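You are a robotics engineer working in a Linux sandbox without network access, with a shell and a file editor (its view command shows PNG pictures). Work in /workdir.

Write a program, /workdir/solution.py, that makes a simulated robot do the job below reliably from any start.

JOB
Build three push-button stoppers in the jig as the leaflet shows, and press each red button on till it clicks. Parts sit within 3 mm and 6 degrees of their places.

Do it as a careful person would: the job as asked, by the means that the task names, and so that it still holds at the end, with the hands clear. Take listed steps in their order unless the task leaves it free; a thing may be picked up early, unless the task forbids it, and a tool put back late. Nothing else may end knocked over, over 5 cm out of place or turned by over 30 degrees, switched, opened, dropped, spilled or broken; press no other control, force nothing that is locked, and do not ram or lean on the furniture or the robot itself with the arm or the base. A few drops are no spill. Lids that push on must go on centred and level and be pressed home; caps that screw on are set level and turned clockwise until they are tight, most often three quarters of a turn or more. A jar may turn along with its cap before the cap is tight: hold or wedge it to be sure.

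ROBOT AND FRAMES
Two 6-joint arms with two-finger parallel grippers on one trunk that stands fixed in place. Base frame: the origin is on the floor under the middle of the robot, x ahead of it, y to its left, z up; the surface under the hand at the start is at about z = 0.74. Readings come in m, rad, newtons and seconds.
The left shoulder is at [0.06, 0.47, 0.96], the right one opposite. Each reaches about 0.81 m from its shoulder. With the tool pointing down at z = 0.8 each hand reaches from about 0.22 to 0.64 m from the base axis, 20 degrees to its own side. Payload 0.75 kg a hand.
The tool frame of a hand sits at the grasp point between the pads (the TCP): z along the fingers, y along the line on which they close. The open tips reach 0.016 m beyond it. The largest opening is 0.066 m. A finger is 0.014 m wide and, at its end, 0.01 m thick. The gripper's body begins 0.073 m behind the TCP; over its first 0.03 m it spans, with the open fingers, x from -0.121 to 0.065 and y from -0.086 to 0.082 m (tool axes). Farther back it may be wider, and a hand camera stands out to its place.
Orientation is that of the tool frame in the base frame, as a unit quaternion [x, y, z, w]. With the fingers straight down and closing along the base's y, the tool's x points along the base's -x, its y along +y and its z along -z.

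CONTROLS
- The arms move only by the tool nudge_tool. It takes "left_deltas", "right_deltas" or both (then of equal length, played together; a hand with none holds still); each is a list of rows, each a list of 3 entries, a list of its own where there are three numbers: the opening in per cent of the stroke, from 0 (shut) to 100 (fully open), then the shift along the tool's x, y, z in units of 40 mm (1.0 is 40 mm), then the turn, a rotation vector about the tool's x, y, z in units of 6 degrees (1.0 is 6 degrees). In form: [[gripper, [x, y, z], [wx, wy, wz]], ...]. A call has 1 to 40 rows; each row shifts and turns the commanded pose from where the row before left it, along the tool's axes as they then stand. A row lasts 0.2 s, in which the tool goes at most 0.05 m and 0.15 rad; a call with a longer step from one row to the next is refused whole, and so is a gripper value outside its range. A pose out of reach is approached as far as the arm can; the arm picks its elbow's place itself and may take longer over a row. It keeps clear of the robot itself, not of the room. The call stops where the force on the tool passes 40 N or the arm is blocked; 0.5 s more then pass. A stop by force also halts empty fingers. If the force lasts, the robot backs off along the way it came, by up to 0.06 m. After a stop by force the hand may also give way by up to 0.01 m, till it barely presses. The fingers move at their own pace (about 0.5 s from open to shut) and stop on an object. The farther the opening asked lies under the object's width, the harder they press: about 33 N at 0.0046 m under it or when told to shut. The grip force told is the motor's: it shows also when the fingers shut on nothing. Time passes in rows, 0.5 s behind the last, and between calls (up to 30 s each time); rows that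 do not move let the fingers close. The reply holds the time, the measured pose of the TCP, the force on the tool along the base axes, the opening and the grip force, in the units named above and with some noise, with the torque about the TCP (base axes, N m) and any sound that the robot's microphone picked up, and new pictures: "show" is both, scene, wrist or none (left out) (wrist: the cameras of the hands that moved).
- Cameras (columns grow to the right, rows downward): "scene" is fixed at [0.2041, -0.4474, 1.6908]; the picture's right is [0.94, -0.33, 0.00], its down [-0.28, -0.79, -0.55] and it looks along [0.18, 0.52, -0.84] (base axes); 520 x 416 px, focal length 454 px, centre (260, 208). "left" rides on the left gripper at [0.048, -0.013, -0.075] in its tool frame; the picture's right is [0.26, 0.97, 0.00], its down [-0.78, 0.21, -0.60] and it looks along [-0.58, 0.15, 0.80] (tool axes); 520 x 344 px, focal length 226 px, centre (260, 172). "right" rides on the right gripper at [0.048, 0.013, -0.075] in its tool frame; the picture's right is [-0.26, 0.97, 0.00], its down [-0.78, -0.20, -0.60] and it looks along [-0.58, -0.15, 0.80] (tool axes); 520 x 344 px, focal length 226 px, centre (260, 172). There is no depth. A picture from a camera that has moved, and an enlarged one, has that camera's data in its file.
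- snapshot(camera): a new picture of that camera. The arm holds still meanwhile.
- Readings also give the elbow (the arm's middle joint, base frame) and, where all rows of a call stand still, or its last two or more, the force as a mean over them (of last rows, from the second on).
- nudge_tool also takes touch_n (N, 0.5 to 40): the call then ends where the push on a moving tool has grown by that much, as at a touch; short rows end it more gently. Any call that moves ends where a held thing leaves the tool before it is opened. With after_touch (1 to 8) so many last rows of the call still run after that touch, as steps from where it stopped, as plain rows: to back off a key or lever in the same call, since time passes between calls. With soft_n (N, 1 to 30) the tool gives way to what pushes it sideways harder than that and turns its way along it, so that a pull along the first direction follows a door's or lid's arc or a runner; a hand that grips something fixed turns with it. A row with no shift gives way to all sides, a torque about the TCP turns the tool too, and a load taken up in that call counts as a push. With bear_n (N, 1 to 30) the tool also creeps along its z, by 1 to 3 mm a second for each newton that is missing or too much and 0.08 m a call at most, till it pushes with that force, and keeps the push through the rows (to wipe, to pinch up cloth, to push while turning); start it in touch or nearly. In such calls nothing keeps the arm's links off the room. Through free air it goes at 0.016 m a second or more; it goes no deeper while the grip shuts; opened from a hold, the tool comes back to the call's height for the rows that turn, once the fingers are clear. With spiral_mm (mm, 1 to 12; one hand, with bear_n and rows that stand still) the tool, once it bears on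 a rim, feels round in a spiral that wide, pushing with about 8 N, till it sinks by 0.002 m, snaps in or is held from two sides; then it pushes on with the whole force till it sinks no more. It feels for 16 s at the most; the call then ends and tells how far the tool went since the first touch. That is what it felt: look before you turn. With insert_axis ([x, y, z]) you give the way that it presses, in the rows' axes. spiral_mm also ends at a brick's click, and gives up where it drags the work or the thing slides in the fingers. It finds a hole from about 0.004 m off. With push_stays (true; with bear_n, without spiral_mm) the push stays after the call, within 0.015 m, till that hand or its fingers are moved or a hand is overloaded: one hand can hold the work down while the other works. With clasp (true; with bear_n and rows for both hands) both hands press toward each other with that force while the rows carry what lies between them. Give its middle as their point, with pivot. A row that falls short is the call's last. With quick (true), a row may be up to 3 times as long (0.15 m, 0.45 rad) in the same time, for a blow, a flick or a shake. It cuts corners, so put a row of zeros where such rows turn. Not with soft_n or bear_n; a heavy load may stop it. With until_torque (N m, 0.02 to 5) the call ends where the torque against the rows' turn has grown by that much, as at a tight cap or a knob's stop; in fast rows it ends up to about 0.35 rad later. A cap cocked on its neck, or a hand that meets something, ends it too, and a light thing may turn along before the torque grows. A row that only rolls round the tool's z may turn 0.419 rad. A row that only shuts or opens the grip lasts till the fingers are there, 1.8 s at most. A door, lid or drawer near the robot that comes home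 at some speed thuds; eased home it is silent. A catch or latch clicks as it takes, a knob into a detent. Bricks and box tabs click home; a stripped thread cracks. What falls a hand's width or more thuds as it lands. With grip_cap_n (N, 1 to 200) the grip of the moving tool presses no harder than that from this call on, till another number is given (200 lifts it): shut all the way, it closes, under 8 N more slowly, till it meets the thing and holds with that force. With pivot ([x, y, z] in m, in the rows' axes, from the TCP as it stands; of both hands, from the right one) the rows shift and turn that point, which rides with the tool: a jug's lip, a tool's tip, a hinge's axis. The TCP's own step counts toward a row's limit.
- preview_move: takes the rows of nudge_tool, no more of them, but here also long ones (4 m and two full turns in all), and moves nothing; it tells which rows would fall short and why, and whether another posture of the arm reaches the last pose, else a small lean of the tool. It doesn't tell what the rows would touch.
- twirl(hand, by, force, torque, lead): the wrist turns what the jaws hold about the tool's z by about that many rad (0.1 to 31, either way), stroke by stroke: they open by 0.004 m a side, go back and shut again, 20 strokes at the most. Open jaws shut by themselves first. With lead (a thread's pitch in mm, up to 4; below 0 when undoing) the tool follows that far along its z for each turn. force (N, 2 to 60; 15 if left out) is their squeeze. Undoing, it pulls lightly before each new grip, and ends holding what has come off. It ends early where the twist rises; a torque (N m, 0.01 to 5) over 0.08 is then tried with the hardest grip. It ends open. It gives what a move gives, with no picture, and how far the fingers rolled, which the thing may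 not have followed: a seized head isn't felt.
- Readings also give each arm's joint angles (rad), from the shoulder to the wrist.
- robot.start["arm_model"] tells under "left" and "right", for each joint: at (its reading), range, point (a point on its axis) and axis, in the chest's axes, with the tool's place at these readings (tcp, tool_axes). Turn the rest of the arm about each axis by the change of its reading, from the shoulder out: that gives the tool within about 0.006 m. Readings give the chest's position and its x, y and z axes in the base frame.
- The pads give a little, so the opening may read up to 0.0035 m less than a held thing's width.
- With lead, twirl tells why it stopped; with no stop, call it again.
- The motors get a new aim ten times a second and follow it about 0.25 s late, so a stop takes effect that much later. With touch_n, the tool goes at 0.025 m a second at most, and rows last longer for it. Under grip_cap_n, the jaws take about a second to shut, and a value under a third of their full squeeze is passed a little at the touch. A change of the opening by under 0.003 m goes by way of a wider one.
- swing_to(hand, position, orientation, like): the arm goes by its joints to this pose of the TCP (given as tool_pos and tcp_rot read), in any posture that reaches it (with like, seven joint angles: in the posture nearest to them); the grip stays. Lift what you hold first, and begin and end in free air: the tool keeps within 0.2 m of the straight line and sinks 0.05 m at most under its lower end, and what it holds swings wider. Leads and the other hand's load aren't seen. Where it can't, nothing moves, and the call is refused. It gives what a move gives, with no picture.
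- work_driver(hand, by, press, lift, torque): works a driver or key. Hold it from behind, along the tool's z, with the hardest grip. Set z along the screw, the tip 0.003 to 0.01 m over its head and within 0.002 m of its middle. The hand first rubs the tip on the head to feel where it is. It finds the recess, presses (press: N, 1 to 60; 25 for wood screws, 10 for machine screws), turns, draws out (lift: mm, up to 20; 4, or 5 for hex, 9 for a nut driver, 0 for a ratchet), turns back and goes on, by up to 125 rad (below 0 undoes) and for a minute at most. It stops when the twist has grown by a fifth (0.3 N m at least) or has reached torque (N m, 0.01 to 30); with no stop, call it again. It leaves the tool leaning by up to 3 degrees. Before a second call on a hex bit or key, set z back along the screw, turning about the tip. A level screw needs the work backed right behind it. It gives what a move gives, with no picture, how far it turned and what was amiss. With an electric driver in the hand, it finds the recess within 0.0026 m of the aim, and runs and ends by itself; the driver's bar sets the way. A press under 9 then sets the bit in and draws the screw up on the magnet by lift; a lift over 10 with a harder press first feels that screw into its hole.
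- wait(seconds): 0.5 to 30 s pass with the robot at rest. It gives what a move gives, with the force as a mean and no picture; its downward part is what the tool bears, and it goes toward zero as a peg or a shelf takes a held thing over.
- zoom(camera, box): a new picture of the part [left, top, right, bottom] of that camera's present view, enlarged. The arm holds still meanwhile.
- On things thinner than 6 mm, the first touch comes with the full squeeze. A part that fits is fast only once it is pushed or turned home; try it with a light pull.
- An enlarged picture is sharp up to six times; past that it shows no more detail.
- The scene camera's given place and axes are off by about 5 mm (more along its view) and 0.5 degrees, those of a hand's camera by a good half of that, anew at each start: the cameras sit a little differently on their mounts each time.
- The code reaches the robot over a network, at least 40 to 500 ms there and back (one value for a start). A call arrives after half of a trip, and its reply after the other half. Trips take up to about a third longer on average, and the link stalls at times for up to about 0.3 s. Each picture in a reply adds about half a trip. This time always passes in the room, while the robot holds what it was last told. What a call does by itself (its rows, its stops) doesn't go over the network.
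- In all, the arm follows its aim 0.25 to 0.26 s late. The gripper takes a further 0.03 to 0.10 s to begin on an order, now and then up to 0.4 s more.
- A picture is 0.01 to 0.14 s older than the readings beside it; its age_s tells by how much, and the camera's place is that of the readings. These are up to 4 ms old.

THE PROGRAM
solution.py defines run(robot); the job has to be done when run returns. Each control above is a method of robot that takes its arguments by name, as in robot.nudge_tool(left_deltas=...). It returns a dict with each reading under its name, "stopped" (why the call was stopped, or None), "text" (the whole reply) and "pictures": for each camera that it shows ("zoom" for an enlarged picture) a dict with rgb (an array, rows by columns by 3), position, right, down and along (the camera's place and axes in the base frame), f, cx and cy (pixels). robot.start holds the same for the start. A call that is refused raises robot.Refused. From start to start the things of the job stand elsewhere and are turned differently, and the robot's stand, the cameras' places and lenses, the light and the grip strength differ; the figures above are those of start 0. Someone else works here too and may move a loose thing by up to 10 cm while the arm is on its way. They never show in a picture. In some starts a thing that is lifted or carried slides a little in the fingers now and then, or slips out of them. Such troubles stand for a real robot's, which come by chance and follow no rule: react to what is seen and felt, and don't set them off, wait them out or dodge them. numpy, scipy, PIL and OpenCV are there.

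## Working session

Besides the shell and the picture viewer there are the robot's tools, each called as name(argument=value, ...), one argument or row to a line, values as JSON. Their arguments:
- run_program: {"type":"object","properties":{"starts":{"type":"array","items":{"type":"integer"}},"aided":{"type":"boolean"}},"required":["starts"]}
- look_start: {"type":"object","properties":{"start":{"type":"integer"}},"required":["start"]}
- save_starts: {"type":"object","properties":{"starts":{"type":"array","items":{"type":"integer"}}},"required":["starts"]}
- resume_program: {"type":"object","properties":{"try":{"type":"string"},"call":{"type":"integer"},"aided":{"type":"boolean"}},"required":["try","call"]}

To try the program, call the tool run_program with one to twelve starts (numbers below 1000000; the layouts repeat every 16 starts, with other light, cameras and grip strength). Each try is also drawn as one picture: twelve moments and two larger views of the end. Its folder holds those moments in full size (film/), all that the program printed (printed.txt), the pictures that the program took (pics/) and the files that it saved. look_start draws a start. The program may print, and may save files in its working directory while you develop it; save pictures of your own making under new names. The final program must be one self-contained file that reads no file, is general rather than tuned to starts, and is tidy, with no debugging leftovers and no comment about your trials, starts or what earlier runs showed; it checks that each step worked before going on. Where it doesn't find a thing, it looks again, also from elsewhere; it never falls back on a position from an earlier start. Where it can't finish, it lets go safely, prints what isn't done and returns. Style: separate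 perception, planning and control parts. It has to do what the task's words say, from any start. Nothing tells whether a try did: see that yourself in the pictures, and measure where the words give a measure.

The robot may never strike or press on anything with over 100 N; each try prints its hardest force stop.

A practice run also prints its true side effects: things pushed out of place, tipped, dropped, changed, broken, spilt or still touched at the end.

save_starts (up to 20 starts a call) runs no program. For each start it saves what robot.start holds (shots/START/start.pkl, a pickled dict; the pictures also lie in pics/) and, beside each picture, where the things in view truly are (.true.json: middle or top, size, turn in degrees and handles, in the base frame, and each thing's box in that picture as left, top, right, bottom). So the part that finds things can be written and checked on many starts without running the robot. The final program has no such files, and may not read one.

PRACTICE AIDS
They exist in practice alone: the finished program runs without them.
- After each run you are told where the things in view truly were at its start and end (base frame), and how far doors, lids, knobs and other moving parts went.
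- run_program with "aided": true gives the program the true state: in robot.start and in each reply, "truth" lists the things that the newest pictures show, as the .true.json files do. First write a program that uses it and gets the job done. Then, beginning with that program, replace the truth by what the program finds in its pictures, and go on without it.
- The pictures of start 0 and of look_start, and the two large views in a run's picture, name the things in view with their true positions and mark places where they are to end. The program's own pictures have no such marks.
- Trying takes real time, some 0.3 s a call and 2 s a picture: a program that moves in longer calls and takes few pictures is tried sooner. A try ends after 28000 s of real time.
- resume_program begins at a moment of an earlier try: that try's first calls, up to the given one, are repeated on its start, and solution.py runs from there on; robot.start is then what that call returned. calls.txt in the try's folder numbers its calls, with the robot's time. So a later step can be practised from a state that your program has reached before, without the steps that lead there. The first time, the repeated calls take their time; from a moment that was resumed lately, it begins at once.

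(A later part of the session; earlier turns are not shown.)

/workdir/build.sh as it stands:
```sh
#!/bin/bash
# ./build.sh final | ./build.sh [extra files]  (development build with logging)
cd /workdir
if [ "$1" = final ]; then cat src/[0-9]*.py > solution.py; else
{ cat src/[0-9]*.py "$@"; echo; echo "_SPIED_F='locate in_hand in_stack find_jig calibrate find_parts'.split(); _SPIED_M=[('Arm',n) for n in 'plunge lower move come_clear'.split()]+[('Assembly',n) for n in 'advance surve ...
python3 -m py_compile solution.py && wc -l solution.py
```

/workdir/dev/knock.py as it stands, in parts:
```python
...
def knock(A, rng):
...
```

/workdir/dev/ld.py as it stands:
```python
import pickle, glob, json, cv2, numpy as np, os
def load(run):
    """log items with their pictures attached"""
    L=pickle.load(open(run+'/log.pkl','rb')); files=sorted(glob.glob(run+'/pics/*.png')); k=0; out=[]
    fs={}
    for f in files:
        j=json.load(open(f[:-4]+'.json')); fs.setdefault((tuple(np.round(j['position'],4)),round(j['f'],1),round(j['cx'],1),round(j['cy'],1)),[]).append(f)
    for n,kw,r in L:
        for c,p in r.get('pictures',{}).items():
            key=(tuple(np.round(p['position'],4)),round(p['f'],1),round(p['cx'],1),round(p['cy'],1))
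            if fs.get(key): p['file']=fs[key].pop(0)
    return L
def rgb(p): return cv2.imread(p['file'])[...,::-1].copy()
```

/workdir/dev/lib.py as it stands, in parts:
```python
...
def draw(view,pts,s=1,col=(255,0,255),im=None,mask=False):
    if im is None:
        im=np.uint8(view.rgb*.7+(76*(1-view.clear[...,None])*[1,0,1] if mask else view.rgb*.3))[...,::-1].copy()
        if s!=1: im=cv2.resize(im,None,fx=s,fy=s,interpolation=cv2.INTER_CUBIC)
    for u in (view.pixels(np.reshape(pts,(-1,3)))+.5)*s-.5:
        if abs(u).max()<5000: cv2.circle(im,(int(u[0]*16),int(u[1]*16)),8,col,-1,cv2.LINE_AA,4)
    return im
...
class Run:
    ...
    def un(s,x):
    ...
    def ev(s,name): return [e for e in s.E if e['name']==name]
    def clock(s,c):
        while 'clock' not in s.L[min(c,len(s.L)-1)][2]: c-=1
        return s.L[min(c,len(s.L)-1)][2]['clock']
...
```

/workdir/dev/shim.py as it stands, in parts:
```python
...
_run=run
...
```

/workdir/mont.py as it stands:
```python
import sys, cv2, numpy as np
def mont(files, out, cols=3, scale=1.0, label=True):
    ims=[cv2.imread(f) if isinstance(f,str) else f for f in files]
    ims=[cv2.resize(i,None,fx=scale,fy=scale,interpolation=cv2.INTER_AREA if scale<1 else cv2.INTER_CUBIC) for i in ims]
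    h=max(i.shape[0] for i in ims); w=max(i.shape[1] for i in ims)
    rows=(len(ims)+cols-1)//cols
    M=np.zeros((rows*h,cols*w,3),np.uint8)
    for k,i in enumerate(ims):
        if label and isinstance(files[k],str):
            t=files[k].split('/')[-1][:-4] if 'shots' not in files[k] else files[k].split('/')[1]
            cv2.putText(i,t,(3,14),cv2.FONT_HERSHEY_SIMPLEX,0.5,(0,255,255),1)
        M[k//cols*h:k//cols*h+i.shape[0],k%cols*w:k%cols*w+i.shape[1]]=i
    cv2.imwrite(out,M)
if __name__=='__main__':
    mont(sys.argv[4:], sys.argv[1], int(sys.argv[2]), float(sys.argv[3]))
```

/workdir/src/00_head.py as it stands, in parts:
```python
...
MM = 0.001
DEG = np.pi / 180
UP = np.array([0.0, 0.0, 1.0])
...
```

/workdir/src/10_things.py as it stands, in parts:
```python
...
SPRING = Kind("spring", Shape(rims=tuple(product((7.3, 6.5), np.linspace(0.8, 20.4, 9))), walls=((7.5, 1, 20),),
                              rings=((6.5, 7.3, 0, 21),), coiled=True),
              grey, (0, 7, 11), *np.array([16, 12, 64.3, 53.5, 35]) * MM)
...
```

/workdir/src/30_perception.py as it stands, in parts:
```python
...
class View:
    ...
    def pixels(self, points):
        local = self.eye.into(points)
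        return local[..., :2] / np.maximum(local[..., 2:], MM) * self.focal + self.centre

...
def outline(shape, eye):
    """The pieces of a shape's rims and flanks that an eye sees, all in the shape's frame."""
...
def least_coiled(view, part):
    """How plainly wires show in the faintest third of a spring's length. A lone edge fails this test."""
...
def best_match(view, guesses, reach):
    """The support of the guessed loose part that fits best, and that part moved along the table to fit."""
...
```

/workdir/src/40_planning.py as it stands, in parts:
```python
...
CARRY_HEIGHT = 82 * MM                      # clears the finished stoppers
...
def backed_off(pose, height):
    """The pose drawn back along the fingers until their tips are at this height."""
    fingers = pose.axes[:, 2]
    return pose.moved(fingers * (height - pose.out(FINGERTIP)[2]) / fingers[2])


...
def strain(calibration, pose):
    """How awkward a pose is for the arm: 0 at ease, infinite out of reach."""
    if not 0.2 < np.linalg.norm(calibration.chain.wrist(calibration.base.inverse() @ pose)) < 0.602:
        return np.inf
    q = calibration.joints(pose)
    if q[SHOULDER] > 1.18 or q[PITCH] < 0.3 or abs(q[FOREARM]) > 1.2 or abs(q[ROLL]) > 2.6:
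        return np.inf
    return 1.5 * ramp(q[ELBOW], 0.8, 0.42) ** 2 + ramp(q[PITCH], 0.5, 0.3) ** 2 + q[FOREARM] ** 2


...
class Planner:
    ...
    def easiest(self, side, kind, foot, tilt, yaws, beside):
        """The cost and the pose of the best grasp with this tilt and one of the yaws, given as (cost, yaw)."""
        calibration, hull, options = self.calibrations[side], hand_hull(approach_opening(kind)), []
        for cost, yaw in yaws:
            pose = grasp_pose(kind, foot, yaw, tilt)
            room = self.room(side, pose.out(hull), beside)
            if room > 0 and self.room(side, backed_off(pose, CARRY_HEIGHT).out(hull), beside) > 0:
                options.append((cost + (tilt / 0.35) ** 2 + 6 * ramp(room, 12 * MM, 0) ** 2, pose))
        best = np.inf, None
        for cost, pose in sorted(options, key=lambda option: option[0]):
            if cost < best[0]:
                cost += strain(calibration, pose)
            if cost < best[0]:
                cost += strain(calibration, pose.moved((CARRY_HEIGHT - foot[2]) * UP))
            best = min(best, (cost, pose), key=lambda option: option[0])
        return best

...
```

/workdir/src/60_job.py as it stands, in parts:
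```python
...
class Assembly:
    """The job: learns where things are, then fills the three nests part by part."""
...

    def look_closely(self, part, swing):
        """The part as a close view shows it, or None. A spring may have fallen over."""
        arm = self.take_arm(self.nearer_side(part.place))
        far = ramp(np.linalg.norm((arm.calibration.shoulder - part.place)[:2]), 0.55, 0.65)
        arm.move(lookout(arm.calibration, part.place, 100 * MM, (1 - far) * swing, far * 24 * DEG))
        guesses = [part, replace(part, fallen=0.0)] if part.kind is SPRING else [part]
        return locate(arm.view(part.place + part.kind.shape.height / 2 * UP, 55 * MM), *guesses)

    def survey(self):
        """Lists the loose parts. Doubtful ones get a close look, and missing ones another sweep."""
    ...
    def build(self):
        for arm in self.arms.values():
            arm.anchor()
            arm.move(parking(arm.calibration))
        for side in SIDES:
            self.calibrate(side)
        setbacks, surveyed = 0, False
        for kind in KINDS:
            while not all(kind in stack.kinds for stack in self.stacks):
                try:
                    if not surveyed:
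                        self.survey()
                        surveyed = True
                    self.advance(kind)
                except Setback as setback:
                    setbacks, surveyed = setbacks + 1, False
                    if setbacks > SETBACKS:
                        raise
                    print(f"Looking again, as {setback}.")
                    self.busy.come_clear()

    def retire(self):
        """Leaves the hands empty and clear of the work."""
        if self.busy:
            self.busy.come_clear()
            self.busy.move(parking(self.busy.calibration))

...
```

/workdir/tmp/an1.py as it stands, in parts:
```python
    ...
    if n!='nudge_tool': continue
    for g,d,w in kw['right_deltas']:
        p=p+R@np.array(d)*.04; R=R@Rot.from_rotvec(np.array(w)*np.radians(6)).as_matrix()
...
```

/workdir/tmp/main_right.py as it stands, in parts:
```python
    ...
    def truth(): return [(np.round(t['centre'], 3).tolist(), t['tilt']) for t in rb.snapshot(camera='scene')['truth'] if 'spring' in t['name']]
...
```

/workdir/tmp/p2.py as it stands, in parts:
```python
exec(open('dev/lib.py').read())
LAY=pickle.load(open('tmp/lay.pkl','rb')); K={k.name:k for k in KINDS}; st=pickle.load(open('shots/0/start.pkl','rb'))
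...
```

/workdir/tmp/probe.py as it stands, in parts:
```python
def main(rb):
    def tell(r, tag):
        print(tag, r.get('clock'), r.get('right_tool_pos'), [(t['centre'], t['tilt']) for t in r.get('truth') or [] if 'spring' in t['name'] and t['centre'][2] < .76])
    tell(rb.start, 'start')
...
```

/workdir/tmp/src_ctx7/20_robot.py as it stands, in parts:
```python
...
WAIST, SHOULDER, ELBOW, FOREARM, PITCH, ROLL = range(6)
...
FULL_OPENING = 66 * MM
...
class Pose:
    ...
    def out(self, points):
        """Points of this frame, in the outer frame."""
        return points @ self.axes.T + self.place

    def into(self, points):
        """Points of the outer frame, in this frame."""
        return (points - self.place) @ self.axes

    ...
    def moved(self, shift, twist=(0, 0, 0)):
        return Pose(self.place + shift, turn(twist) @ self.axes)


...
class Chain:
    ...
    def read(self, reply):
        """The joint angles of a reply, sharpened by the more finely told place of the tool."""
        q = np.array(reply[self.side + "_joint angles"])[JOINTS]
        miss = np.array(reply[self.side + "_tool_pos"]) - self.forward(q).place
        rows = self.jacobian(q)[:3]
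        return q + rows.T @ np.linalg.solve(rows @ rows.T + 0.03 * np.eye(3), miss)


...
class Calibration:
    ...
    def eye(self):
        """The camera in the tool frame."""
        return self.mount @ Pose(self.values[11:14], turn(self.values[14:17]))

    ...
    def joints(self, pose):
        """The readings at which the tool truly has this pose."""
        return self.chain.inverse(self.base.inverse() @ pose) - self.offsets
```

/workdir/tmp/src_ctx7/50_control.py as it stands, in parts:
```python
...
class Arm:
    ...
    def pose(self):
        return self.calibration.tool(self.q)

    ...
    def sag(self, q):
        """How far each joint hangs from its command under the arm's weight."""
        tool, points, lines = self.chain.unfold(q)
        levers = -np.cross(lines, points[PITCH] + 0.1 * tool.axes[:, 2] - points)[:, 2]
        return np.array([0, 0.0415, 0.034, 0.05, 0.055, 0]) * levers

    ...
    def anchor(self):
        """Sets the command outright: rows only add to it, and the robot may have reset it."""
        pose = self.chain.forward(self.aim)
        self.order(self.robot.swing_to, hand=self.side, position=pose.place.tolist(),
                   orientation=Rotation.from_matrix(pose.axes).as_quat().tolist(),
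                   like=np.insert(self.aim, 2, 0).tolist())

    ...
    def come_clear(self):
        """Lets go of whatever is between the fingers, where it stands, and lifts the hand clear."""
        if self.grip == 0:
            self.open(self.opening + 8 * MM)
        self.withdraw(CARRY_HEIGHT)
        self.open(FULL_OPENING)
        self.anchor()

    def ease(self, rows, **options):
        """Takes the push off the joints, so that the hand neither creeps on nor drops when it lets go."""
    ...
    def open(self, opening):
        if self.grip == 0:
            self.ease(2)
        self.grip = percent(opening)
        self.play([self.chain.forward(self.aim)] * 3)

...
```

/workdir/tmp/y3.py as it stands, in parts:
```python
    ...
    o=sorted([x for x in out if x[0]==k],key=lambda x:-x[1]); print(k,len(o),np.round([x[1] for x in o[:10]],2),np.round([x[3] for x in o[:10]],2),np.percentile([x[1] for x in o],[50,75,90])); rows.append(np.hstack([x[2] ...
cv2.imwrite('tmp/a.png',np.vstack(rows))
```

run_program(
  starts=[1,3,6,10,13,30],
  aided=true,
)

```text
start 1: the program ran to its end; ended at 691 s after 240 calls; force stops 0; side effects: none; picture: runs/034_start1/film.png
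truly, at the start (base frame, m): stopper valve middle [0.479, 0.325, 0.765], turned 140.0 degrees; valve seal middle [0.503, 0.127, 0.746], turned 171.0 degrees; stopper body middle [0.311, 0.159, 0.76], turned -26.0 degrees; button spring middle [0.465, -0.046, 0.751], turned -4.0 degrees; stopper valve middle [0.499, 0.039, 0.765], turned -38.0 degrees; valve seal middle [0.421, 0.18, 0.746], turned -168.0 degrees; stopper body middle [0.499, -0.131, 0.76], turned 119.0 degrees; button spring middle [0.281, -0.117, 0.751], turned -113.0 degrees; stopper valve middle [0.574, 0.068, 0.765], turned 108.0 degrees; valve seal middle [0.332, 0.31, 0.746], turned -133.0 degrees; stopper body middle [0.528, -0.382, 0.76], turned -159.0 degrees; button spring middle [0.271, -0.347, 0.751], turned -24.0 degrees; push button middle [0.452, -0.289, 0.746], turned -95.0 degrees; push button middle [0.4, -0.426, 0.746], turned 117.0 degrees; push button middle [0.335, -0.307, 0.746], turned -124.0 degrees; blue handled key middle [0.54, 0.495, 0.779], turned 0.0 degrees
truly, at the end (base frame, m): 
before [([0.478, -0.052, 0.747], 90), ([0.298, -0.121, 0.747], 90), ([0.323, -0.39, 0.747], 90)] call 130
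found [0.0, -60, -65]
right 14 [-30, 42] call 170 -> (None, array([ 1.6, -0.1]))
right 16 [-30, 42] call 190 -> (None, array([ 1.6, -1.6]))
left 15 [-30, 50] call 212 -> (None, array([1.9, 3.6]))
after []
calls 241 real 1003 cpu 159

start 3: the program ran to its end; ended at 647 s after 197 calls; force stops 0; side effects: none; picture: runs/034_start3/film.png
truly, at the start (base frame, m): stopper valve middle [0.268, 0.215, 0.765], turned 121.0 degrees; valve seal middle [0.328, 0.319, 0.746], turned 58.0 degrees; stopper body middle [0.5, 0.028, 0.76], turned 75.0 degrees; button spring middle [0.294, -0.188, 0.751], turned 165.0 degrees; stopper valve middle [0.613, 0.359, 0.765], turned 157.0 degrees; valve seal middle [0.491, 0.178, 0.746], turned 65.0 degrees; stopper body middle [0.442, -0.154, 0.76], turned -104.0 degrees; button spring middle [0.444, -0.236, 0.751], turned 160.0 degrees; stopper valve middle [0.336, 0.476, 0.765], turned 36.0 degrees; valve seal middle [0.413, 0.247, 0.746], turned 101.0 degrees; stopper body middle [0.316, 0.123, 0.76], turned 111.0 degrees; button spring middle [0.261, -0.078, 0.751], turned 163.0 degrees; push button middle [0.569, -0.127, 0.746], turned -152.0 degrees; push button middle [0.299, 0.039, 0.746], turned 120.0 degrees; push button middle [0.367, -0.243, 0.746], turned 77.0 degrees
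truly, at the end (base frame, m): stopper valve middle [0.268, 0.215, 0.765], turned 121.0 degrees; valve seal middle [0.328, 0.319, 0.746], turned 58.0 degrees; stopper body middle [0.5, 0.028, 0.76], turned 75.0 degrees; button spring middle [0.572, -0.065, 0.751], turned 25.0 degrees; stopper valve middle [0.613, 0.359, 0.765], turned 157.0 degrees; stopper body middle [0.442, -0.154, 0.76], turned -104.0 degrees; button spring middle [0.481, -0.292, 0.747], turned 178.0 degrees; stopper valve middle [0.336, 0.476, 0.765], turned 36.0 degrees; valve seal middle [0.413, 0.247, 0.746], turned 101.0 degrees; stopper body middle [0.287, 0.161, 0.76], turned 109.0 degrees; push button middle [0.569, -0.127, 0.746], turned -152.0 degrees; push button middle [0.367, -0.243, 0.746], turned 77.0 degrees; ribbed pressure screw middle [0.325, 0.615, 0.753], turned -90.0 degrees; blue handled key middle [0.54, 0.595, 0.779], turned 0.0 degrees; screw base middle [0.37, 0.74, 0.758], turned -90.0 degrees; leaflet middle [0.764, -0.006, 0.873], turned -80.0 degrees
before [([0.306, -0.145, 0.747], 90), ([0.481, -0.292, 0.747], 90)] call 131
found [-40, -30, 85]
right 13 [-30, 50] call 171 -> (None, array([-0.9,  1.5]))
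right 13 [50, -30] call 193 the right arm refused a move: it found no way there; nothing moved
   ~~~~~~~~~~~~~~~~~^^
  File "solution.py", line 1600, in g
    try: r=f(*a,**k); e['out']=_plain(r); return r
           ~^^^^^^^^
  File "solution.py", line 1128, in come_clear
    self.anchor()
    ~~~~~~~~~~~^^
  File "solution.py", line 1092, in anchor
    self.order(self.robot.swing_to, hand=self.side, position=pose.place.tolist(),
    ~~~~~~~~~~^^^^^^^^^^^^^^^^^^^^^^^^^^^^^^^^^^^^^^^^^^^^^^^^^^^^^^^^^^^^^^^^^^^
               orientation=Rotation.from_matrix(pose.axes).as_quat().tolist(),
               ^^^^^^^^^^^^^^^^^^^^^^^^^^^^^^^^^^^^^^^^^^^^^^^^^^^^^^^^^^^^^^^
               like=np.insert(self.aim, 2, 0).tolist())
               ^^^^^^^^^^^^^^^^^^^^^^^^^^^^^^^^^^^^^^^^
  File "solution.py", line 1047, in order
    raise Setback(f"the {self.side} arm refused a move: {refusal}") from None
<run_path>.Setback: the right arm refused a move: it found no way there; nothing moved

calls 196 real 878 cpu 143

start 6: the program ran to its end; ended at 612 s after 205 calls; force stops 0; side effects: none; picture: runs/034_start6/film.png
truly, at the start (base frame, m): stopper valve middle [0.423, 0.26, 0.765], turned -169.0 degrees; valve seal middle [0.468, 0.187, 0.746], turned 84.0 degrees; stopper body middle [0.551, 0.039, 0.76], turned 84.0 degrees; button spring middle [0.617, -0.225, 0.751], turned 176.0 degrees; stopper valve middle [0.34, 0.158, 0.765], turned -149.0 degrees; valve seal middle [0.345, -0.026, 0.746], turned -59.0 degrees; stopper body middle [0.565, -0.055, 0.76], turned -130.0 degrees; button spring middle [0.562, -0.301, 0.751], turned 14.0 degrees; stopper valve middle [0.441, 0.346, 0.765], turned -70.0 degrees; valve seal middle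 [0.591, 0.138, 0.746], turned -45.0 degrees; stopper body middle [0.583, -0.16, 0.76], turned 7.0 degrees; button spring middle [0.468, -0.252, 0.751], turned -69.0 degrees; push button middle [0.502, -0.177, 0.746], turned 27.0 degrees; push button middle [0.41, -0.313, 0.746], turned 161.0 degrees; push button middle [0.376, -0.14, 0.746], turned 155.0 degrees
truly, at the end (base frame, m): stopper valve middle [0.423, 0.26, 0.765], turned -169.0 degrees; valve seal middle [0.468, 0.187, 0.746], turned 84.0 degrees; stopper body middle [0.551, 0.039, 0.76], turned 84.0 degrees; button spring middle [0.617, -0.225, 0.751], turned 176.0 degrees; stopper valve middle [0.34, 0.158, 0.765], turned -149.0 degrees; valve seal middle [0.345, -0.026, 0.746], turned -59.0 degrees; stopper body middle [0.565, -0.055, 0.76], turned -130.0 degrees; button spring middle [0.339, -0.176, 0.751], turned -135.0 degrees; stopper valve middle [0.441, 0.346, 0.765], turned -70.0 degrees; valve seal middle [0.591, 0.138, 0.746], turned -45.0 degrees; stopper body middle [0.583, -0.16, 0.76], turned 7.0 degrees; button spring middle [0.414, -0.191, 0.751], turned 118.0 degrees; push button middle [0.502, -0.177, 0.746], turned 27.0 degrees; push button middle [0.41, -0.313, 0.746], turned 161.0 degrees; push button middle [0.376, -0.14, 0.746], turned 155.0 degrees; ribbed pressure screw middle [0.375, 0.565, 0.753], turned -90.0 degrees
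before [([0.617, -0.225, 0.751], 0), ([0.564, -0.328, 0.747], 90), ([0.408, -0.247, 0.747], 90)] call 112
found [-80, None, 50]
right 13 [42, -30] call 155 -> (None, array([-0.8, -0.3]))
right 14 [-30, 50] call 178 -> (None, array([-0., -1.]))
after [([0.617, -0.225, 0.751], 0), ([0.339, -0.176, 0.751], 0), ([0.414, -0.191, 0.751], 180)]
calls 206 real 899 cpu 139

start 10: the program ran to its end; ended at 495 s after 159 calls; force stops 0; side effects: none; picture: runs/034_start10/film.png
truly, at the start (base frame, m): stopper valve middle [0.341, 0.061, 0.765], turned -159.0 degrees; valve seal middle [0.529, 0.181, 0.746], turned 81.0 degrees; stopper body middle [0.568, 0.055, 0.76], turned 98.0 degrees; button spring middle [0.487, -0.272, 0.751], turned -69.0 degrees; stopper valve middle [0.444, 0.187, 0.765], turned -99.0 degrees; valve seal middle [0.343, -0.019, 0.746], turned 165.0 degrees; stopper body middle [0.633, 0.203, 0.76], turned 48.0 degrees; button spring middle [0.333, -0.181, 0.751], turned 178.0 degrees; stopper valve middle [0.486, 0.368, 0.765], turned -110.0 degrees; valve seal middle [0.344, 0.212, 0.746], turned -91.0 degrees; stopper body middle [0.535, -0.172, 0.76], turned 64.0 degrees; button spring middle [0.62, -0.133, 0.751], turned -136.0 degrees; push button middle [0.562, -0.09, 0.746], turned 85.0 degrees; push button middle [0.458, -0.364, 0.746], turned 7.0 degrees; push button middle [0.414, -0.205, 0.746], turned 35.0 degrees
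truly, at the end (base frame, m): stopper valve middle [0.341, 0.061, 0.765], turned -159.0 degrees; valve seal middle [0.529, 0.181, 0.746], turned 81.0 degrees; stopper body middle [0.568, 0.055, 0.76], turned 98.0 degrees; button spring middle [0.536, -0.316, 0.747], turned -151.0 degrees; stopper valve middle [0.444, 0.187, 0.765], turned -99.0 degrees; valve seal middle [0.343, -0.019, 0.746], turned 165.0 degrees; stopper body middle [0.633, 0.203, 0.76], turned 48.0 degrees; button spring middle [0.377, -0.237, 0.747], turned 33.0 degrees; stopper valve middle [0.486, 0.368, 0.765], turned -110.0 degrees; valve seal middle [0.344, 0.212, 0.746], turned -91.0 degrees; stopper body middle [0.535, -0.172, 0.76], turned 64.0 degrees; button spring middle [0.62, -0.133, 0.751], turned -136.0 degrees; push button middle [0.562, -0.09, 0.746], turned 85.0 degrees; push button middle [0.458, -0.364, 0.746], turned 7.0 degrees; push button middle [0.414, -0.205, 0.746], turned 35.0 degrees; ribbed pressure screw middle [0.375, 0.565, 0.753], turned -90.0 degrees
before [([0.536, -0.316, 0.747], 90), ([0.377, -0.237, 0.747], 90), ([0.62, -0.133, 0.751], 0)] call 115
found [-60, -45, None]
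right 12 [50, -30] call 155 the right arm refused a move: it found no way there; nothing moved
   ~~~~~~~~~~~~~~~~~^^
  File "solution.py", line 1600, in g
    try: r=f(*a,**k); e['out']=_plain(r); return r
           ~^^^^^^^^
  File "solution.py", line 1128, in come_clear
    self.anchor()
    ~~~~~~~~~~~^^
  File "solution.py", line 1092, in anchor
    self.order(self.robot.swing_to, hand=self.side, position=pose.place.tolist(),
    ~~~~~~~~~~^^^^^^^^^^^^^^^^^^^^^^^^^^^^^^^^^^^^^^^^^^^^^^^^^^^^^^^^^^^^^^^^^^^
               orientation=Rotation.from_matrix(pose.axes).as_quat().tolist(),
               ^^^^^^^^^^^^^^^^^^^^^^^^^^^^^^^^^^^^^^^^^^^^^^^^^^^^^^^^^^^^^^^
               like=np.insert(self.aim, 2, 0).tolist())
               ^^^^^^^^^^^^^^^^^^^^^^^^^^^^^^^^^^^^^^^^
  File "solution.py", line 1047, in order
    raise Setback(f"the {self.side} arm refused a move: {refusal}") from None
<run_path>.Setback: the right arm refused a move: it found no way there; nothing moved

calls 158 real 711 cpu 114

start 13: the program ran to its end; ended at 679 s after 237 calls; force stops 0; side effects: none; picture: runs/034_start13/film.png
truly, at the start (base frame, m): stopper valve middle [0.421, 0.362, 0.765], turned -53.0 degrees; valve seal middle [0.402, 0.286, 0.746], turned 0.0 degrees; stopper body middle [0.51, 0.058, 0.76], turned -33.0 degrees; button spring middle [0.459, -0.169, 0.751], turned -173.0 degrees; stopper valve middle [0.351, 0.195, 0.765], turned 163.0 degrees; valve seal middle [0.293, 0.107, 0.746], turned 140.0 degrees; stopper body middle [0.336, -0.286, 0.76], turned 59.0 degrees; button spring middle [0.509, -0.185, 0.751], turned 51.0 degrees; stopper valve middle [0.279, 0.191, 0.765], turned -84.0 degrees; valve seal middle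 [0.483, -0.035, 0.746], turned -83.0 degrees; stopper body middle [0.297, -0.124, 0.76], turned 51.0 degrees; button spring middle [0.475, -0.305, 0.751], turned -43.0 degrees; push button middle [0.291, 0.028, 0.746], turned 119.0 degrees; push button middle [0.422, -0.258, 0.746], turned 6.0 degrees; push button middle [0.596, -0.32, 0.746], turned 1.0 degrees; leaflet middle [0.737, -0.043, 0.873], turned -100.0 degrees
truly, at the end (base frame, m): stopper valve middle [0.421, 0.362, 0.765], turned -53.0 degrees; valve seal middle [0.402, 0.286, 0.746], turned 0.0 degrees; stopper body middle [0.51, 0.058, 0.76], turned -33.0 degrees; button spring middle [0.517, -0.107, 0.751], turned 127.0 degrees; stopper valve middle [0.351, 0.195, 0.765], turned 163.0 degrees; valve seal middle [0.293, 0.107, 0.746], turned 140.0 degrees; stopper body middle [0.336, -0.286, 0.76], turned 59.0 degrees; button spring middle [0.304, -0.046, 0.751], turned 122.0 degrees; stopper valve middle [0.279, 0.191, 0.765], turned -84.0 degrees; valve seal middle [0.483, -0.035, 0.746], turned -83.0 degrees; stopper body middle [0.297, -0.124, 0.76], turned 51.0 degrees; button spring middle [0.318, -0.212, 0.751], turned 90.0 degrees; push button middle [0.291, 0.028, 0.746], turned 119.0 degrees; push button middle [0.422, -0.258, 0.746], turned 6.0 degrees; push button middle [0.596, -0.32, 0.746], turned 1.0 degrees; ribbed pressure screw middle [0.325, 0.515, 0.753], turned -90.0 degrees
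before [([0.511, -0.188, 0.747], 90), ([0.511, -0.231, 0.747], 90), ([0.426, -0.312, 0.747], 90)] call 129
found [-50, -80, 65]
right 12 [50, -30] call 165 -> (None, array([-0.6, -1.7]))
right 13 [50, -30] call 188 -> (None, array([ 0. , -0.4]))
right 13 [-30, 50] call 211 -> (None, array([ 2.1, -1.3]))
after [([0.517, -0.107, 0.751], 0), ([0.304, -0.046, 0.751], 0), ([0.318, -0.212, 0.751], 0)]
calls 238 real 1004 cpu 157

start 30: the program ran to its end; ended at 1016 s after 336 calls; force stops 1, the hardest at 40 N; side effects: none; picture: runs/034_start30/film.png
truly, at the start (base frame, m): stopper valve middle [0.274, 0.46, 0.765], turned 149.0 degrees; valve seal middle [0.54, 0.277, 0.746], turned 22.0 degrees; stopper body middle [0.314, 0.252, 0.76], turned -138.0 degrees; button spring middle [0.504, -0.087, 0.751], turned 104.0 degrees; stopper valve middle [0.314, 0.548, 0.765], turned 151.0 degrees; valve seal middle [0.493, 0.589, 0.746], turned -128.0 degrees; stopper body middle [0.478, 0.389, 0.76], turned -81.0 degrees; button spring middle [0.298, -0.147, 0.751], turned 60.0 degrees; stopper valve middle [0.541, 0.194, 0.765], turned -137.0 degrees; valve seal middle [0.44, 0.479, 0.746], turned -115.0 degrees; stopper body middle [0.633, 0.341, 0.76], turned 168.0 degrees; button spring middle [0.359, -0.107, 0.751], turned 1.0 degrees; push button middle [0.324, -0.046, 0.746], turned -29.0 degrees; push button middle [0.53, 0.032, 0.746], turned 64.0 degrees; push button middle [0.265, 0.118, 0.746], turned 158.0 degrees; ribbed pressure screw middle [0.325, 0.715, 0.753], turned -90.0 degrees
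truly, at the end (base frame, m): stopper valve middle [0.274, 0.46, 0.765], turned 149.0 degrees; valve seal middle [0.54, 0.277, 0.746], turned 22.0 degrees; stopper body middle [0.314, 0.252, 0.76], turned -138.0 degrees; button spring middle [0.288, -0.131, 0.751], turned -70.0 degrees; stopper valve middle [0.314, 0.548, 0.765], turned 151.0 degrees; valve seal middle [0.493, 0.589, 0.746], turned -128.0 degrees; stopper body middle [0.478, 0.389, 0.76], turned -81.0 degrees; button spring middle [0.377, -0.132, 0.751], turned -81.0 degrees; stopper valve middle [0.541, 0.194, 0.765], turned -137.0 degrees; valve seal middle [0.44, 0.479, 0.746], turned -115.0 degrees; stopper body middle [0.633, 0.341, 0.76], turned 168.0 degrees; button spring middle [0.408, -0.056, 0.751], turned -57.0 degrees; push button middle [0.324, -0.046, 0.746], turned -29.0 degrees; push button middle [0.53, 0.032, 0.746], turned 64.0 degrees; push button middle [0.265, 0.118, 0.746], turned 158.0 degrees; ribbed pressure screw middle [0.325, 0.715, 0.753], turned -90.0 degrees
before [([0.446, -0.127, 0.747], 90), ([0.358, -0.17, 0.747], 90), ([0.409, -0.096, 0.747], 90)] call 148
found [-55, -70, -35]
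right 11 [50, -30] call 184 the right arm stopped in row 38 (right hand): the force on the tool passed its limit at 40 N (the readings are from after the stop); the commanded pose is now the measured one
right 11 [50, -30] call 224 -> (None, array([ 0.8, -0. ]))
right 12 [50, -30] call 247 -> (None, array([-1., -1.]))
right 14 [-30, 50] call 269 a spring is not where it was
right 13 [-30, 50] call 312 -> (None, array([ 0.3, -0.5]))
after [([0.288, -0.131, 0.751], 0), ([0.377, -0.132, 0.751], 180), ([0.408, -0.056, 0.751], 0)]
calls 337 real 1427 cpu 279
```

```bash
cd /workdir && cat > tmp/r1.py <<'EOF'
exec(open('dev/lib.py').read())
for run,c0,c1 in (('runs/034_start3',191,196),('runs/034_start10',153,158),('runs/034_start30',182,187)):
    R=Run(run); print(run); ch=R.cal['right'].chain
    for c in range(c0,min(c1+1,len(R.L))):
        n,kw,r=R.L[c]
        if 'right_tool_pos' in r: print(c,n,len(kw.get('right_deltas',[])),np.array(r['right_tool_pos']),ch.read(r),r['stopped'],np.array(r['right_force']), r['text'][:150] if 'short' in r['text'] else '')
    for e in R.ev('move'):
        if c0<=e['call']<=c1:
            a=e['args'][0]; cal=replace(R.cal[a[1]],values=a[4]); print('  move',e['call'],a[1],'aim',a[3],'goal',cal.joints(R.un(e['args'][1])),e['args'][1][1])
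EOF
python3 tmp/r1.py; python3 -c "
import pickle,numpy as np
s=pickle.load(open('/workdir/shots/0/start.pkl','rb')); print(np.round(s['arm_model']['right']['range'],2).tolist())"; tail -4 runs/034_start3/calls.txt | cut -c1-300;  tail -4 runs/034_start10/calls.txt | cut -c1-300
```

```text
runs/034_start3
191 nudge_tool 4 [ 0.54 -0.09  0.86] [0.67 0.72 1.21 0.01 0.76 0.04] None [13.6  9.8 -4. ] 
193 nudge_tool 40 [ 0.49 -0.19  0.84] [ 0.73  1.11  0.62 -0.46  1.88  1.98] None [-15.5 -15.2   2.2] 
194 nudge_tool 16 [ 0.48 -0.21  0.84] [ 0.73  1.22  0.47 -0.55  2.09  2.41] None [-1.6 -0.4  4.6] 
195 nudge_tool 3 [ 0.48 -0.22  0.83] [ 0.73  1.22  0.49 -0.55  2.08  2.42] None [4.1 2.6 2.3] 
  move 193 right aim [ 0.67  0.68  1.22 -0.    0.75  0.05] goal [ 0.72  1.3   0.36 -0.58  2.15  2.4 ] [ 0.11 -0.24  0.09]
runs/034_start10
153 nudge_tool 21 [ 0.58 -0.16  0.86] [ 0.54  0.73  1.21  0.02  0.76 -0.01] None [-12.2  -6.2   0.4] 
155 nudge_tool 40 [ 0.58 -0.33  0.84] [ 0.08  0.99  0.82  0.53  1.61 -1.63] None [-16.5  -0.5   0.7] 
156 nudge_tool 21 [ 0.58 -0.39  0.84] [-0.08  1.21  0.49  0.7   1.95 -2.2 ] None [-16.7   1.3   5.9] 
157 nudge_tool 3 [ 0.57 -0.39  0.84] [-0.08  1.21  0.49  0.71  1.95 -2.2 ] None [-2.9  0.3  4.1] 
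  move 153 right aim [-0.19 -0.14  1.99  0.02  1.6  -0.01] goal [ 0.53  0.73  1.21  0.02  0.76 -0.02] [ 0.14 -0.15  0.11]
  move 155 right aim [ 0.54  0.72  1.19  0.02  0.76 -0.02] goal [-0.08  1.29  0.36  0.73  2.01 -2.16] [ 0.15 -0.38  0.09]
runs/034_start30
182 nudge_tool 4 [ 0.43 -0.11  0.85] [ 0.8   0.67  1.26 -0.08  1.17 -0.87] None [ 2.5  2.8 -1.7] 
184 nudge_tool 40 [ 0.51 -0.17  0.84] [ 0.38  1.19  0.49  0.62  1.86 -2.04] stopped in row 38 (right hand): the force on the tool passed its limit at 40 N (the readings are from after the stop); the commanded pose is now the measured one [ 7.1  2.4 -0.2] 
185 nudge_tool 3 [ 0.51 -0.17  0.83] [ 0.38  1.19  0.5   0.62  1.85 -2.04] None [15.4  5.4 -1.4] 
186 swing_to 0 [ 0.51 -0.17  0.83] [ 0.38  1.19  0.5   0.62  1.86 -2.04] None [-21.3  -8.1   4.9] 
187 nudge_tool 40 [ 0.35 -0.21  0.93] [0.63 0.32 1.62 0.19 1.43 0.34] None [ 9.7  6.3 -1.8] 
  move 182 right aim [ 0.9   0.66  1.24 -0.08  1.18 -0.87] goal [ 0.8   0.67  1.26 -0.08  1.17 -0.87] [ 0.05 -0.25  0.12]
  move 184 right aim [ 0.8   0.64  1.26 -0.08  1.17 -0.87] goal [ 0.36  1.3   0.36  0.66  1.92 -2.05] [ 0.13 -0.32  0.09]
  move 187 right aim [ 0.38  1.19  0.49  0.62  1.86 -2.04] goal [0.69 0.22 1.7  0.13 1.42 0.71] [-0.06 -0.36  0.21]
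[[-3.05, 3.05], [-1.82, 1.22], [0.0, 0.0], [0.03, 3.11], [-3.05, 3.05], [-1.83, 2.2], [-3.05, 3.05]]
192 606.9 s zoom
193 640.4 s nudge_tool
194 644.6 s nudge_tool
195 646.8 s nudge_tool
154 459.0 s zoom
155 487.8 s nudge_tool
156 492.9 s nudge_tool
157 494.8 s nudge_tool
```

```bash
cd /workdir && python3 - <<'EOF'
def sub(f, old, new, n=1):
    s=open(f).read(); assert s.count(old)==n,(f,old,s.count(old)); open(f,'w').write(s.replace(old,new))
P='src/40_planning.py'
sub(P,'''    if q[SHOULDER] > 1.18 or q[PITCH] < 0.3 or abs''','''    if q[SHOULDER] > 1.18 or not 0.3 < q[PITCH] < 2.1 or abs''')
sub(P,'''                cost += strain(calibration, pose.moved((CARRY_HEIGHT - foot[2]) * UP))
''','''                cost += max(strain(calibration, pose.moved((CARRY_HEIGHT - foot[2]) * UP)),
                            strain(calibration, backed_off(pose, CARRY_HEIGHT)))
''')
C='src/50_control.py'
sub(C,'''        self.open(FULL_OPENING)
        self.anchor()
''','''        self.open(FULL_OPENING)
        self.aim = self.q - self.sag(self.q)
        self.anchor()
''')
J='src/60_job.py'
sub(J,'''                    if not surveyed:
                        self.survey()
''','''                    if not surveyed:
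                        self.busy.come_clear()
                        self.survey()
''')
sub(J,'''                    print(f"Looking again, as {setback}.")
                    self.busy.come_clear()
''','''                    print(f"Looking again, as {setback}.")
''')
EOF
cat > tmp/r2.py <<'EOF'
exec(open('dev/lib.py').read())
ims=[]
for run in sorted(glob.glob(sys.argv[1])):
    R=Run(run); LC=[(e['call'],e['end']) for e in R.ev('look_closely')]
    for e in R.ev('locate'):
        a=R.un(e['args']); v=a[0]; c=v.shot.picture['call']
        if a[1].upright or any(x<=c<=y for x,y in LC): continue
        R.truth(c,SPRING); T=[np.array(t['centre'])-R.J for t in R.L[c][2].get('truth') or [] if 'spring' in t['name']]; t=min(T,key=lambda t:np.linalg.norm(t-a[1].place))
        p=a[1]
        for twists, reach in ((range(-80, 81, 20), 30 * MM), (range(-15, 16, 5), 3 * MM)):
            s,p=best_match(v,[replace(p,fallen=p.fallen+x*DEG) for x in twists],reach)
        print(run[5:],c,'sup %.2f lc %.2f turn %d'%(s,least_coiled(v,p),round((p.fallen-a[1].fallen)/DEG)),'err',(p.place-t)[:2]*1e3,'prior err',(a[1].place-t)[:2]*1e3,e['out'] is None)
        im=draw(v,p.pose.out(outline(SPRING.shape,p.pose.into(v.eye.place))[:,2]),col=(0,255,0)); ims.append(cv2.getRectSubPix(im,(150,150),tuple(map(float,v.pixels(t)))))
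ims+=[ims[0]*0]*(-len(ims)%7); cv2.imwrite('tmp/a.png',np.vstack([np.hstack(ims[i:i+7]) for i in range(0,len(ims),7)]))
EOF
python3 tmp/r2.py 'runs/034_*'; python3 tmp/p2.py 1
```

```text
034_start1 172 sup 1.00 lc 0.70 turn 0 err [0.51 0.68] prior err [-0.47 -0.02] False
034_start1 192 sup 1.13 lc 0.67 turn 0 err [-0.49  0.63] prior err [-0.3  0.3] False
034_start1 216 sup 0.75 lc 0.62 turn 5 err [-0.58 -1.15] prior err [-0.81 -0.18] False
034_start13 168 sup 0.97 lc 0.66 turn 5 err [ 0.52 -0.36] prior err [0.12 0.37] False
034_start13 191 sup 1.01 lc 0.83 turn 0 err [-1.35 -0.65] prior err [-0.64 -0.09] False
034_start13 214 sup 0.83 lc 0.63 turn 0 err [-0.83  1.02] prior err [-0.24  0.18] False
034_start3 173 sup 0.83 lc 0.70 turn 5 err [0.05 0.75] prior err [ 0.   -0.11] False
034_start30 227 sup 0.73 lc 0.64 turn -5 err [4.29 1.78] prior err [ 0.37 -0.13] False
034_start30 250 sup 0.85 lc 0.67 turn 0 err [1.16 4.34] prior err [ 1.78 -0.52] False
034_start30 271 sup 0.04 lc 0.01 turn -80 err [12.99 17.67] prior err [33.17 36.2 ] True
034_start30 314 sup 0.64 lc 0.47 turn 5 err [4.11 0.17] prior err [2.57 1.14] False
034_start6 158 sup 0.96 lc 0.78 turn 5 err [-0.55  0.02] prior err [ 0.01 -0.57] False
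034_start6 181 sup 0.98 lc 0.73 turn 5 err [-0.39  0.78] prior err [-1.07 -0.64] False
1 FAIL r 0.28 room 64 rel [126, 4] True
5 FAIL r 0.75 room 277 rel [19, 129] True
9 FAIL r 0.73 room 74 rel [7, 114] True
10 FAIL r 0.74 room 115 rel [4, 112] True
12 FAIL r 0.49 room 16 rel [135, 16] True
0.8958333333333334 [12.5  14.08 17.5 ]
```

View /workdir/tmp/a.png

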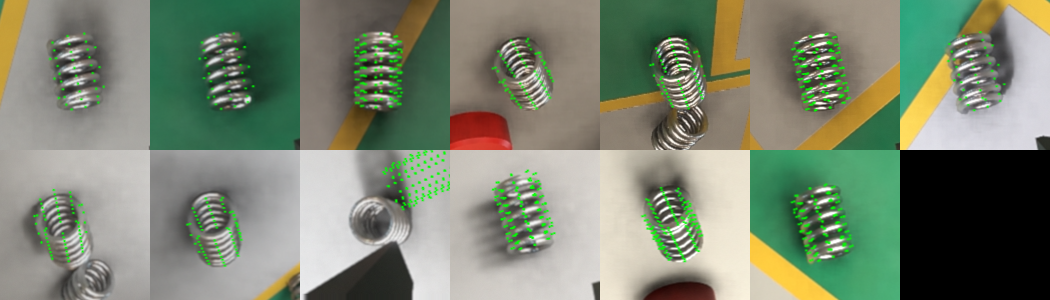

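```bash
cd /workdir && cat > tmp/r3.py <<'EOF'
exec(open('dev/lib.py').read())
R=Run('runs/034_start30'); R.truth(150,SPRING)
for c in range(225,320):
    n,kw,r=R.L[c]
    if n in('zoom','snapshot'):
        T=[(np.round((np.array(t['centre'])-R.J)[:2]*1e3).astype(int).tolist(),t['tilt']) for t in r.get('truth') or [] if 'spring' in t['name']]
        if T: print(c,round(R.clock(c)),T)
for e in R.ev('carry_out'): w=R.un(e['args'][0][1]); print(e['call'],e['end'],w.part.place*1e3,w.spot*1e3)
EOF
python3 tmp/r3.py
```

```text
227 694 [([56, -267], 90), ([-32, -310], 90), ([19, -236], 90)]
232 705 [([57, -266], 90), ([-32, -310], 90), ([19, -236], 90)]
237 720 [([-103, -272], 10), ([-32, -310], 90), ([19, -236], 90)]
240 724 [([-103, -273], 10), ([-32, -310], 90), ([19, -236], 90)]
246 734 [([-102, -271], 0), ([-32, -310], 90), ([19, -236], 90)]
250 772 [([-102, -271], 0), ([-32, -310], 90), ([19, -236], 90)]
255 782 [([-102, -271], 0), ([-31, -311], 88), ([19, -236], 90)]
260 798 [([-102, -271], 0), ([-14, -272], 168), ([19, -236], 90)]
263 802 [([-102, -271], 0), ([-15, -273], 169), ([19, -236], 90)]
268 811 [([-102, -271], 0), ([-13, -272], 180), ([70, -230], 90)]
271 833 [([-102, -271], 0), ([-13, -272], 180), ([70, -230], 90)]
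277 850 [([-102, -271], 0), ([-13, -272], 180), ([70, -230], 90)]
279 854 [([-102, -271], 0), ([-13, -272], 180), ([70, -230], 90)]
281 856 [([-102, -271], 0), ([-13, -272], 180), ([70, -230], 90)]
283 859 [([-102, -271], 0), ([-13, -272], 180), ([70, -230], 90)]
286 871 [([-102, -271], 0), ([-13, -272], 180), ([70, -230], 90)]
288 874 [([-102, -271], 0), ([-13, -272], 180), ([70, -230], 90)]
290 877 [([-102, -271], 0), ([-13, -272], 180), ([70, -230], 90)]
292 880 [([-102, -271], 0), ([-13, -272], 180), ([70, -230], 90)]
294 883 [([-102, -271], 0), ([-13, -272], 180), ([70, -230], 90)]
296 886 [([-102, -271], 0), ([-13, -272], 180), ([70, -230], 90)]
298 889 [([-102, -271], 0), ([-13, -272], 180), ([70, -230], 90)]
300 892 [([-102, -271], 0), ([-13, -272], 180), ([70, -230], 90)]
302 895 [([-102, -271], 0), ([-13, -272], 180), ([70, -230], 90)]
304 899 [([-102, -271], 0), ([-13, -272], 180), ([70, -230], 90)]
307 921 [([-102, -271], 0), ([-13, -272], 180), ([70, -230], 90)]
309 928 [([-102, -271], 0), ([-13, -272], 180), ([70, -230], 90)]
311 937 [([-102, -271], 0), ([-13, -272], 180), ([70, -230], 90)]
314 958 [([-102, -271], 0), ([-13, -272], 180), ([70, -230], 90)]
319 969 [([-102, -271], 0), ([-13, -272], 180), ([69, -230], 89)]
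184 185 [  57.61 -266.89   -0.  ] [-100.   -270.      1.27]
224 245 [  56.37 -267.13   -0.  ] [-100.   -270.      1.27]
247 267 [ -30.22 -310.52    0.  ] [ -10.   -270.      1.27]
269 272 [  20.17 -235.8     0.  ] [  20.   -195.      1.27]
312 330 [  72.57 -228.86    0.  ] [  20.   -195.      1.27]
```

```bash
cd /workdir && cat > tmp/main_full.py <<'EOF'
def main(rb):
    A = Assembly(rb); rng = np.random.default_rng(int(rb.start['left_tool_pos'][0] * 1e4) + 1)
    knock(A, rng); A.retire(); print('knocked at', len(rb.items))
    _run(rb)
EOF
./build.sh dev/knock.py tmp/main_full.py
```

```text
1600 solution.py
```

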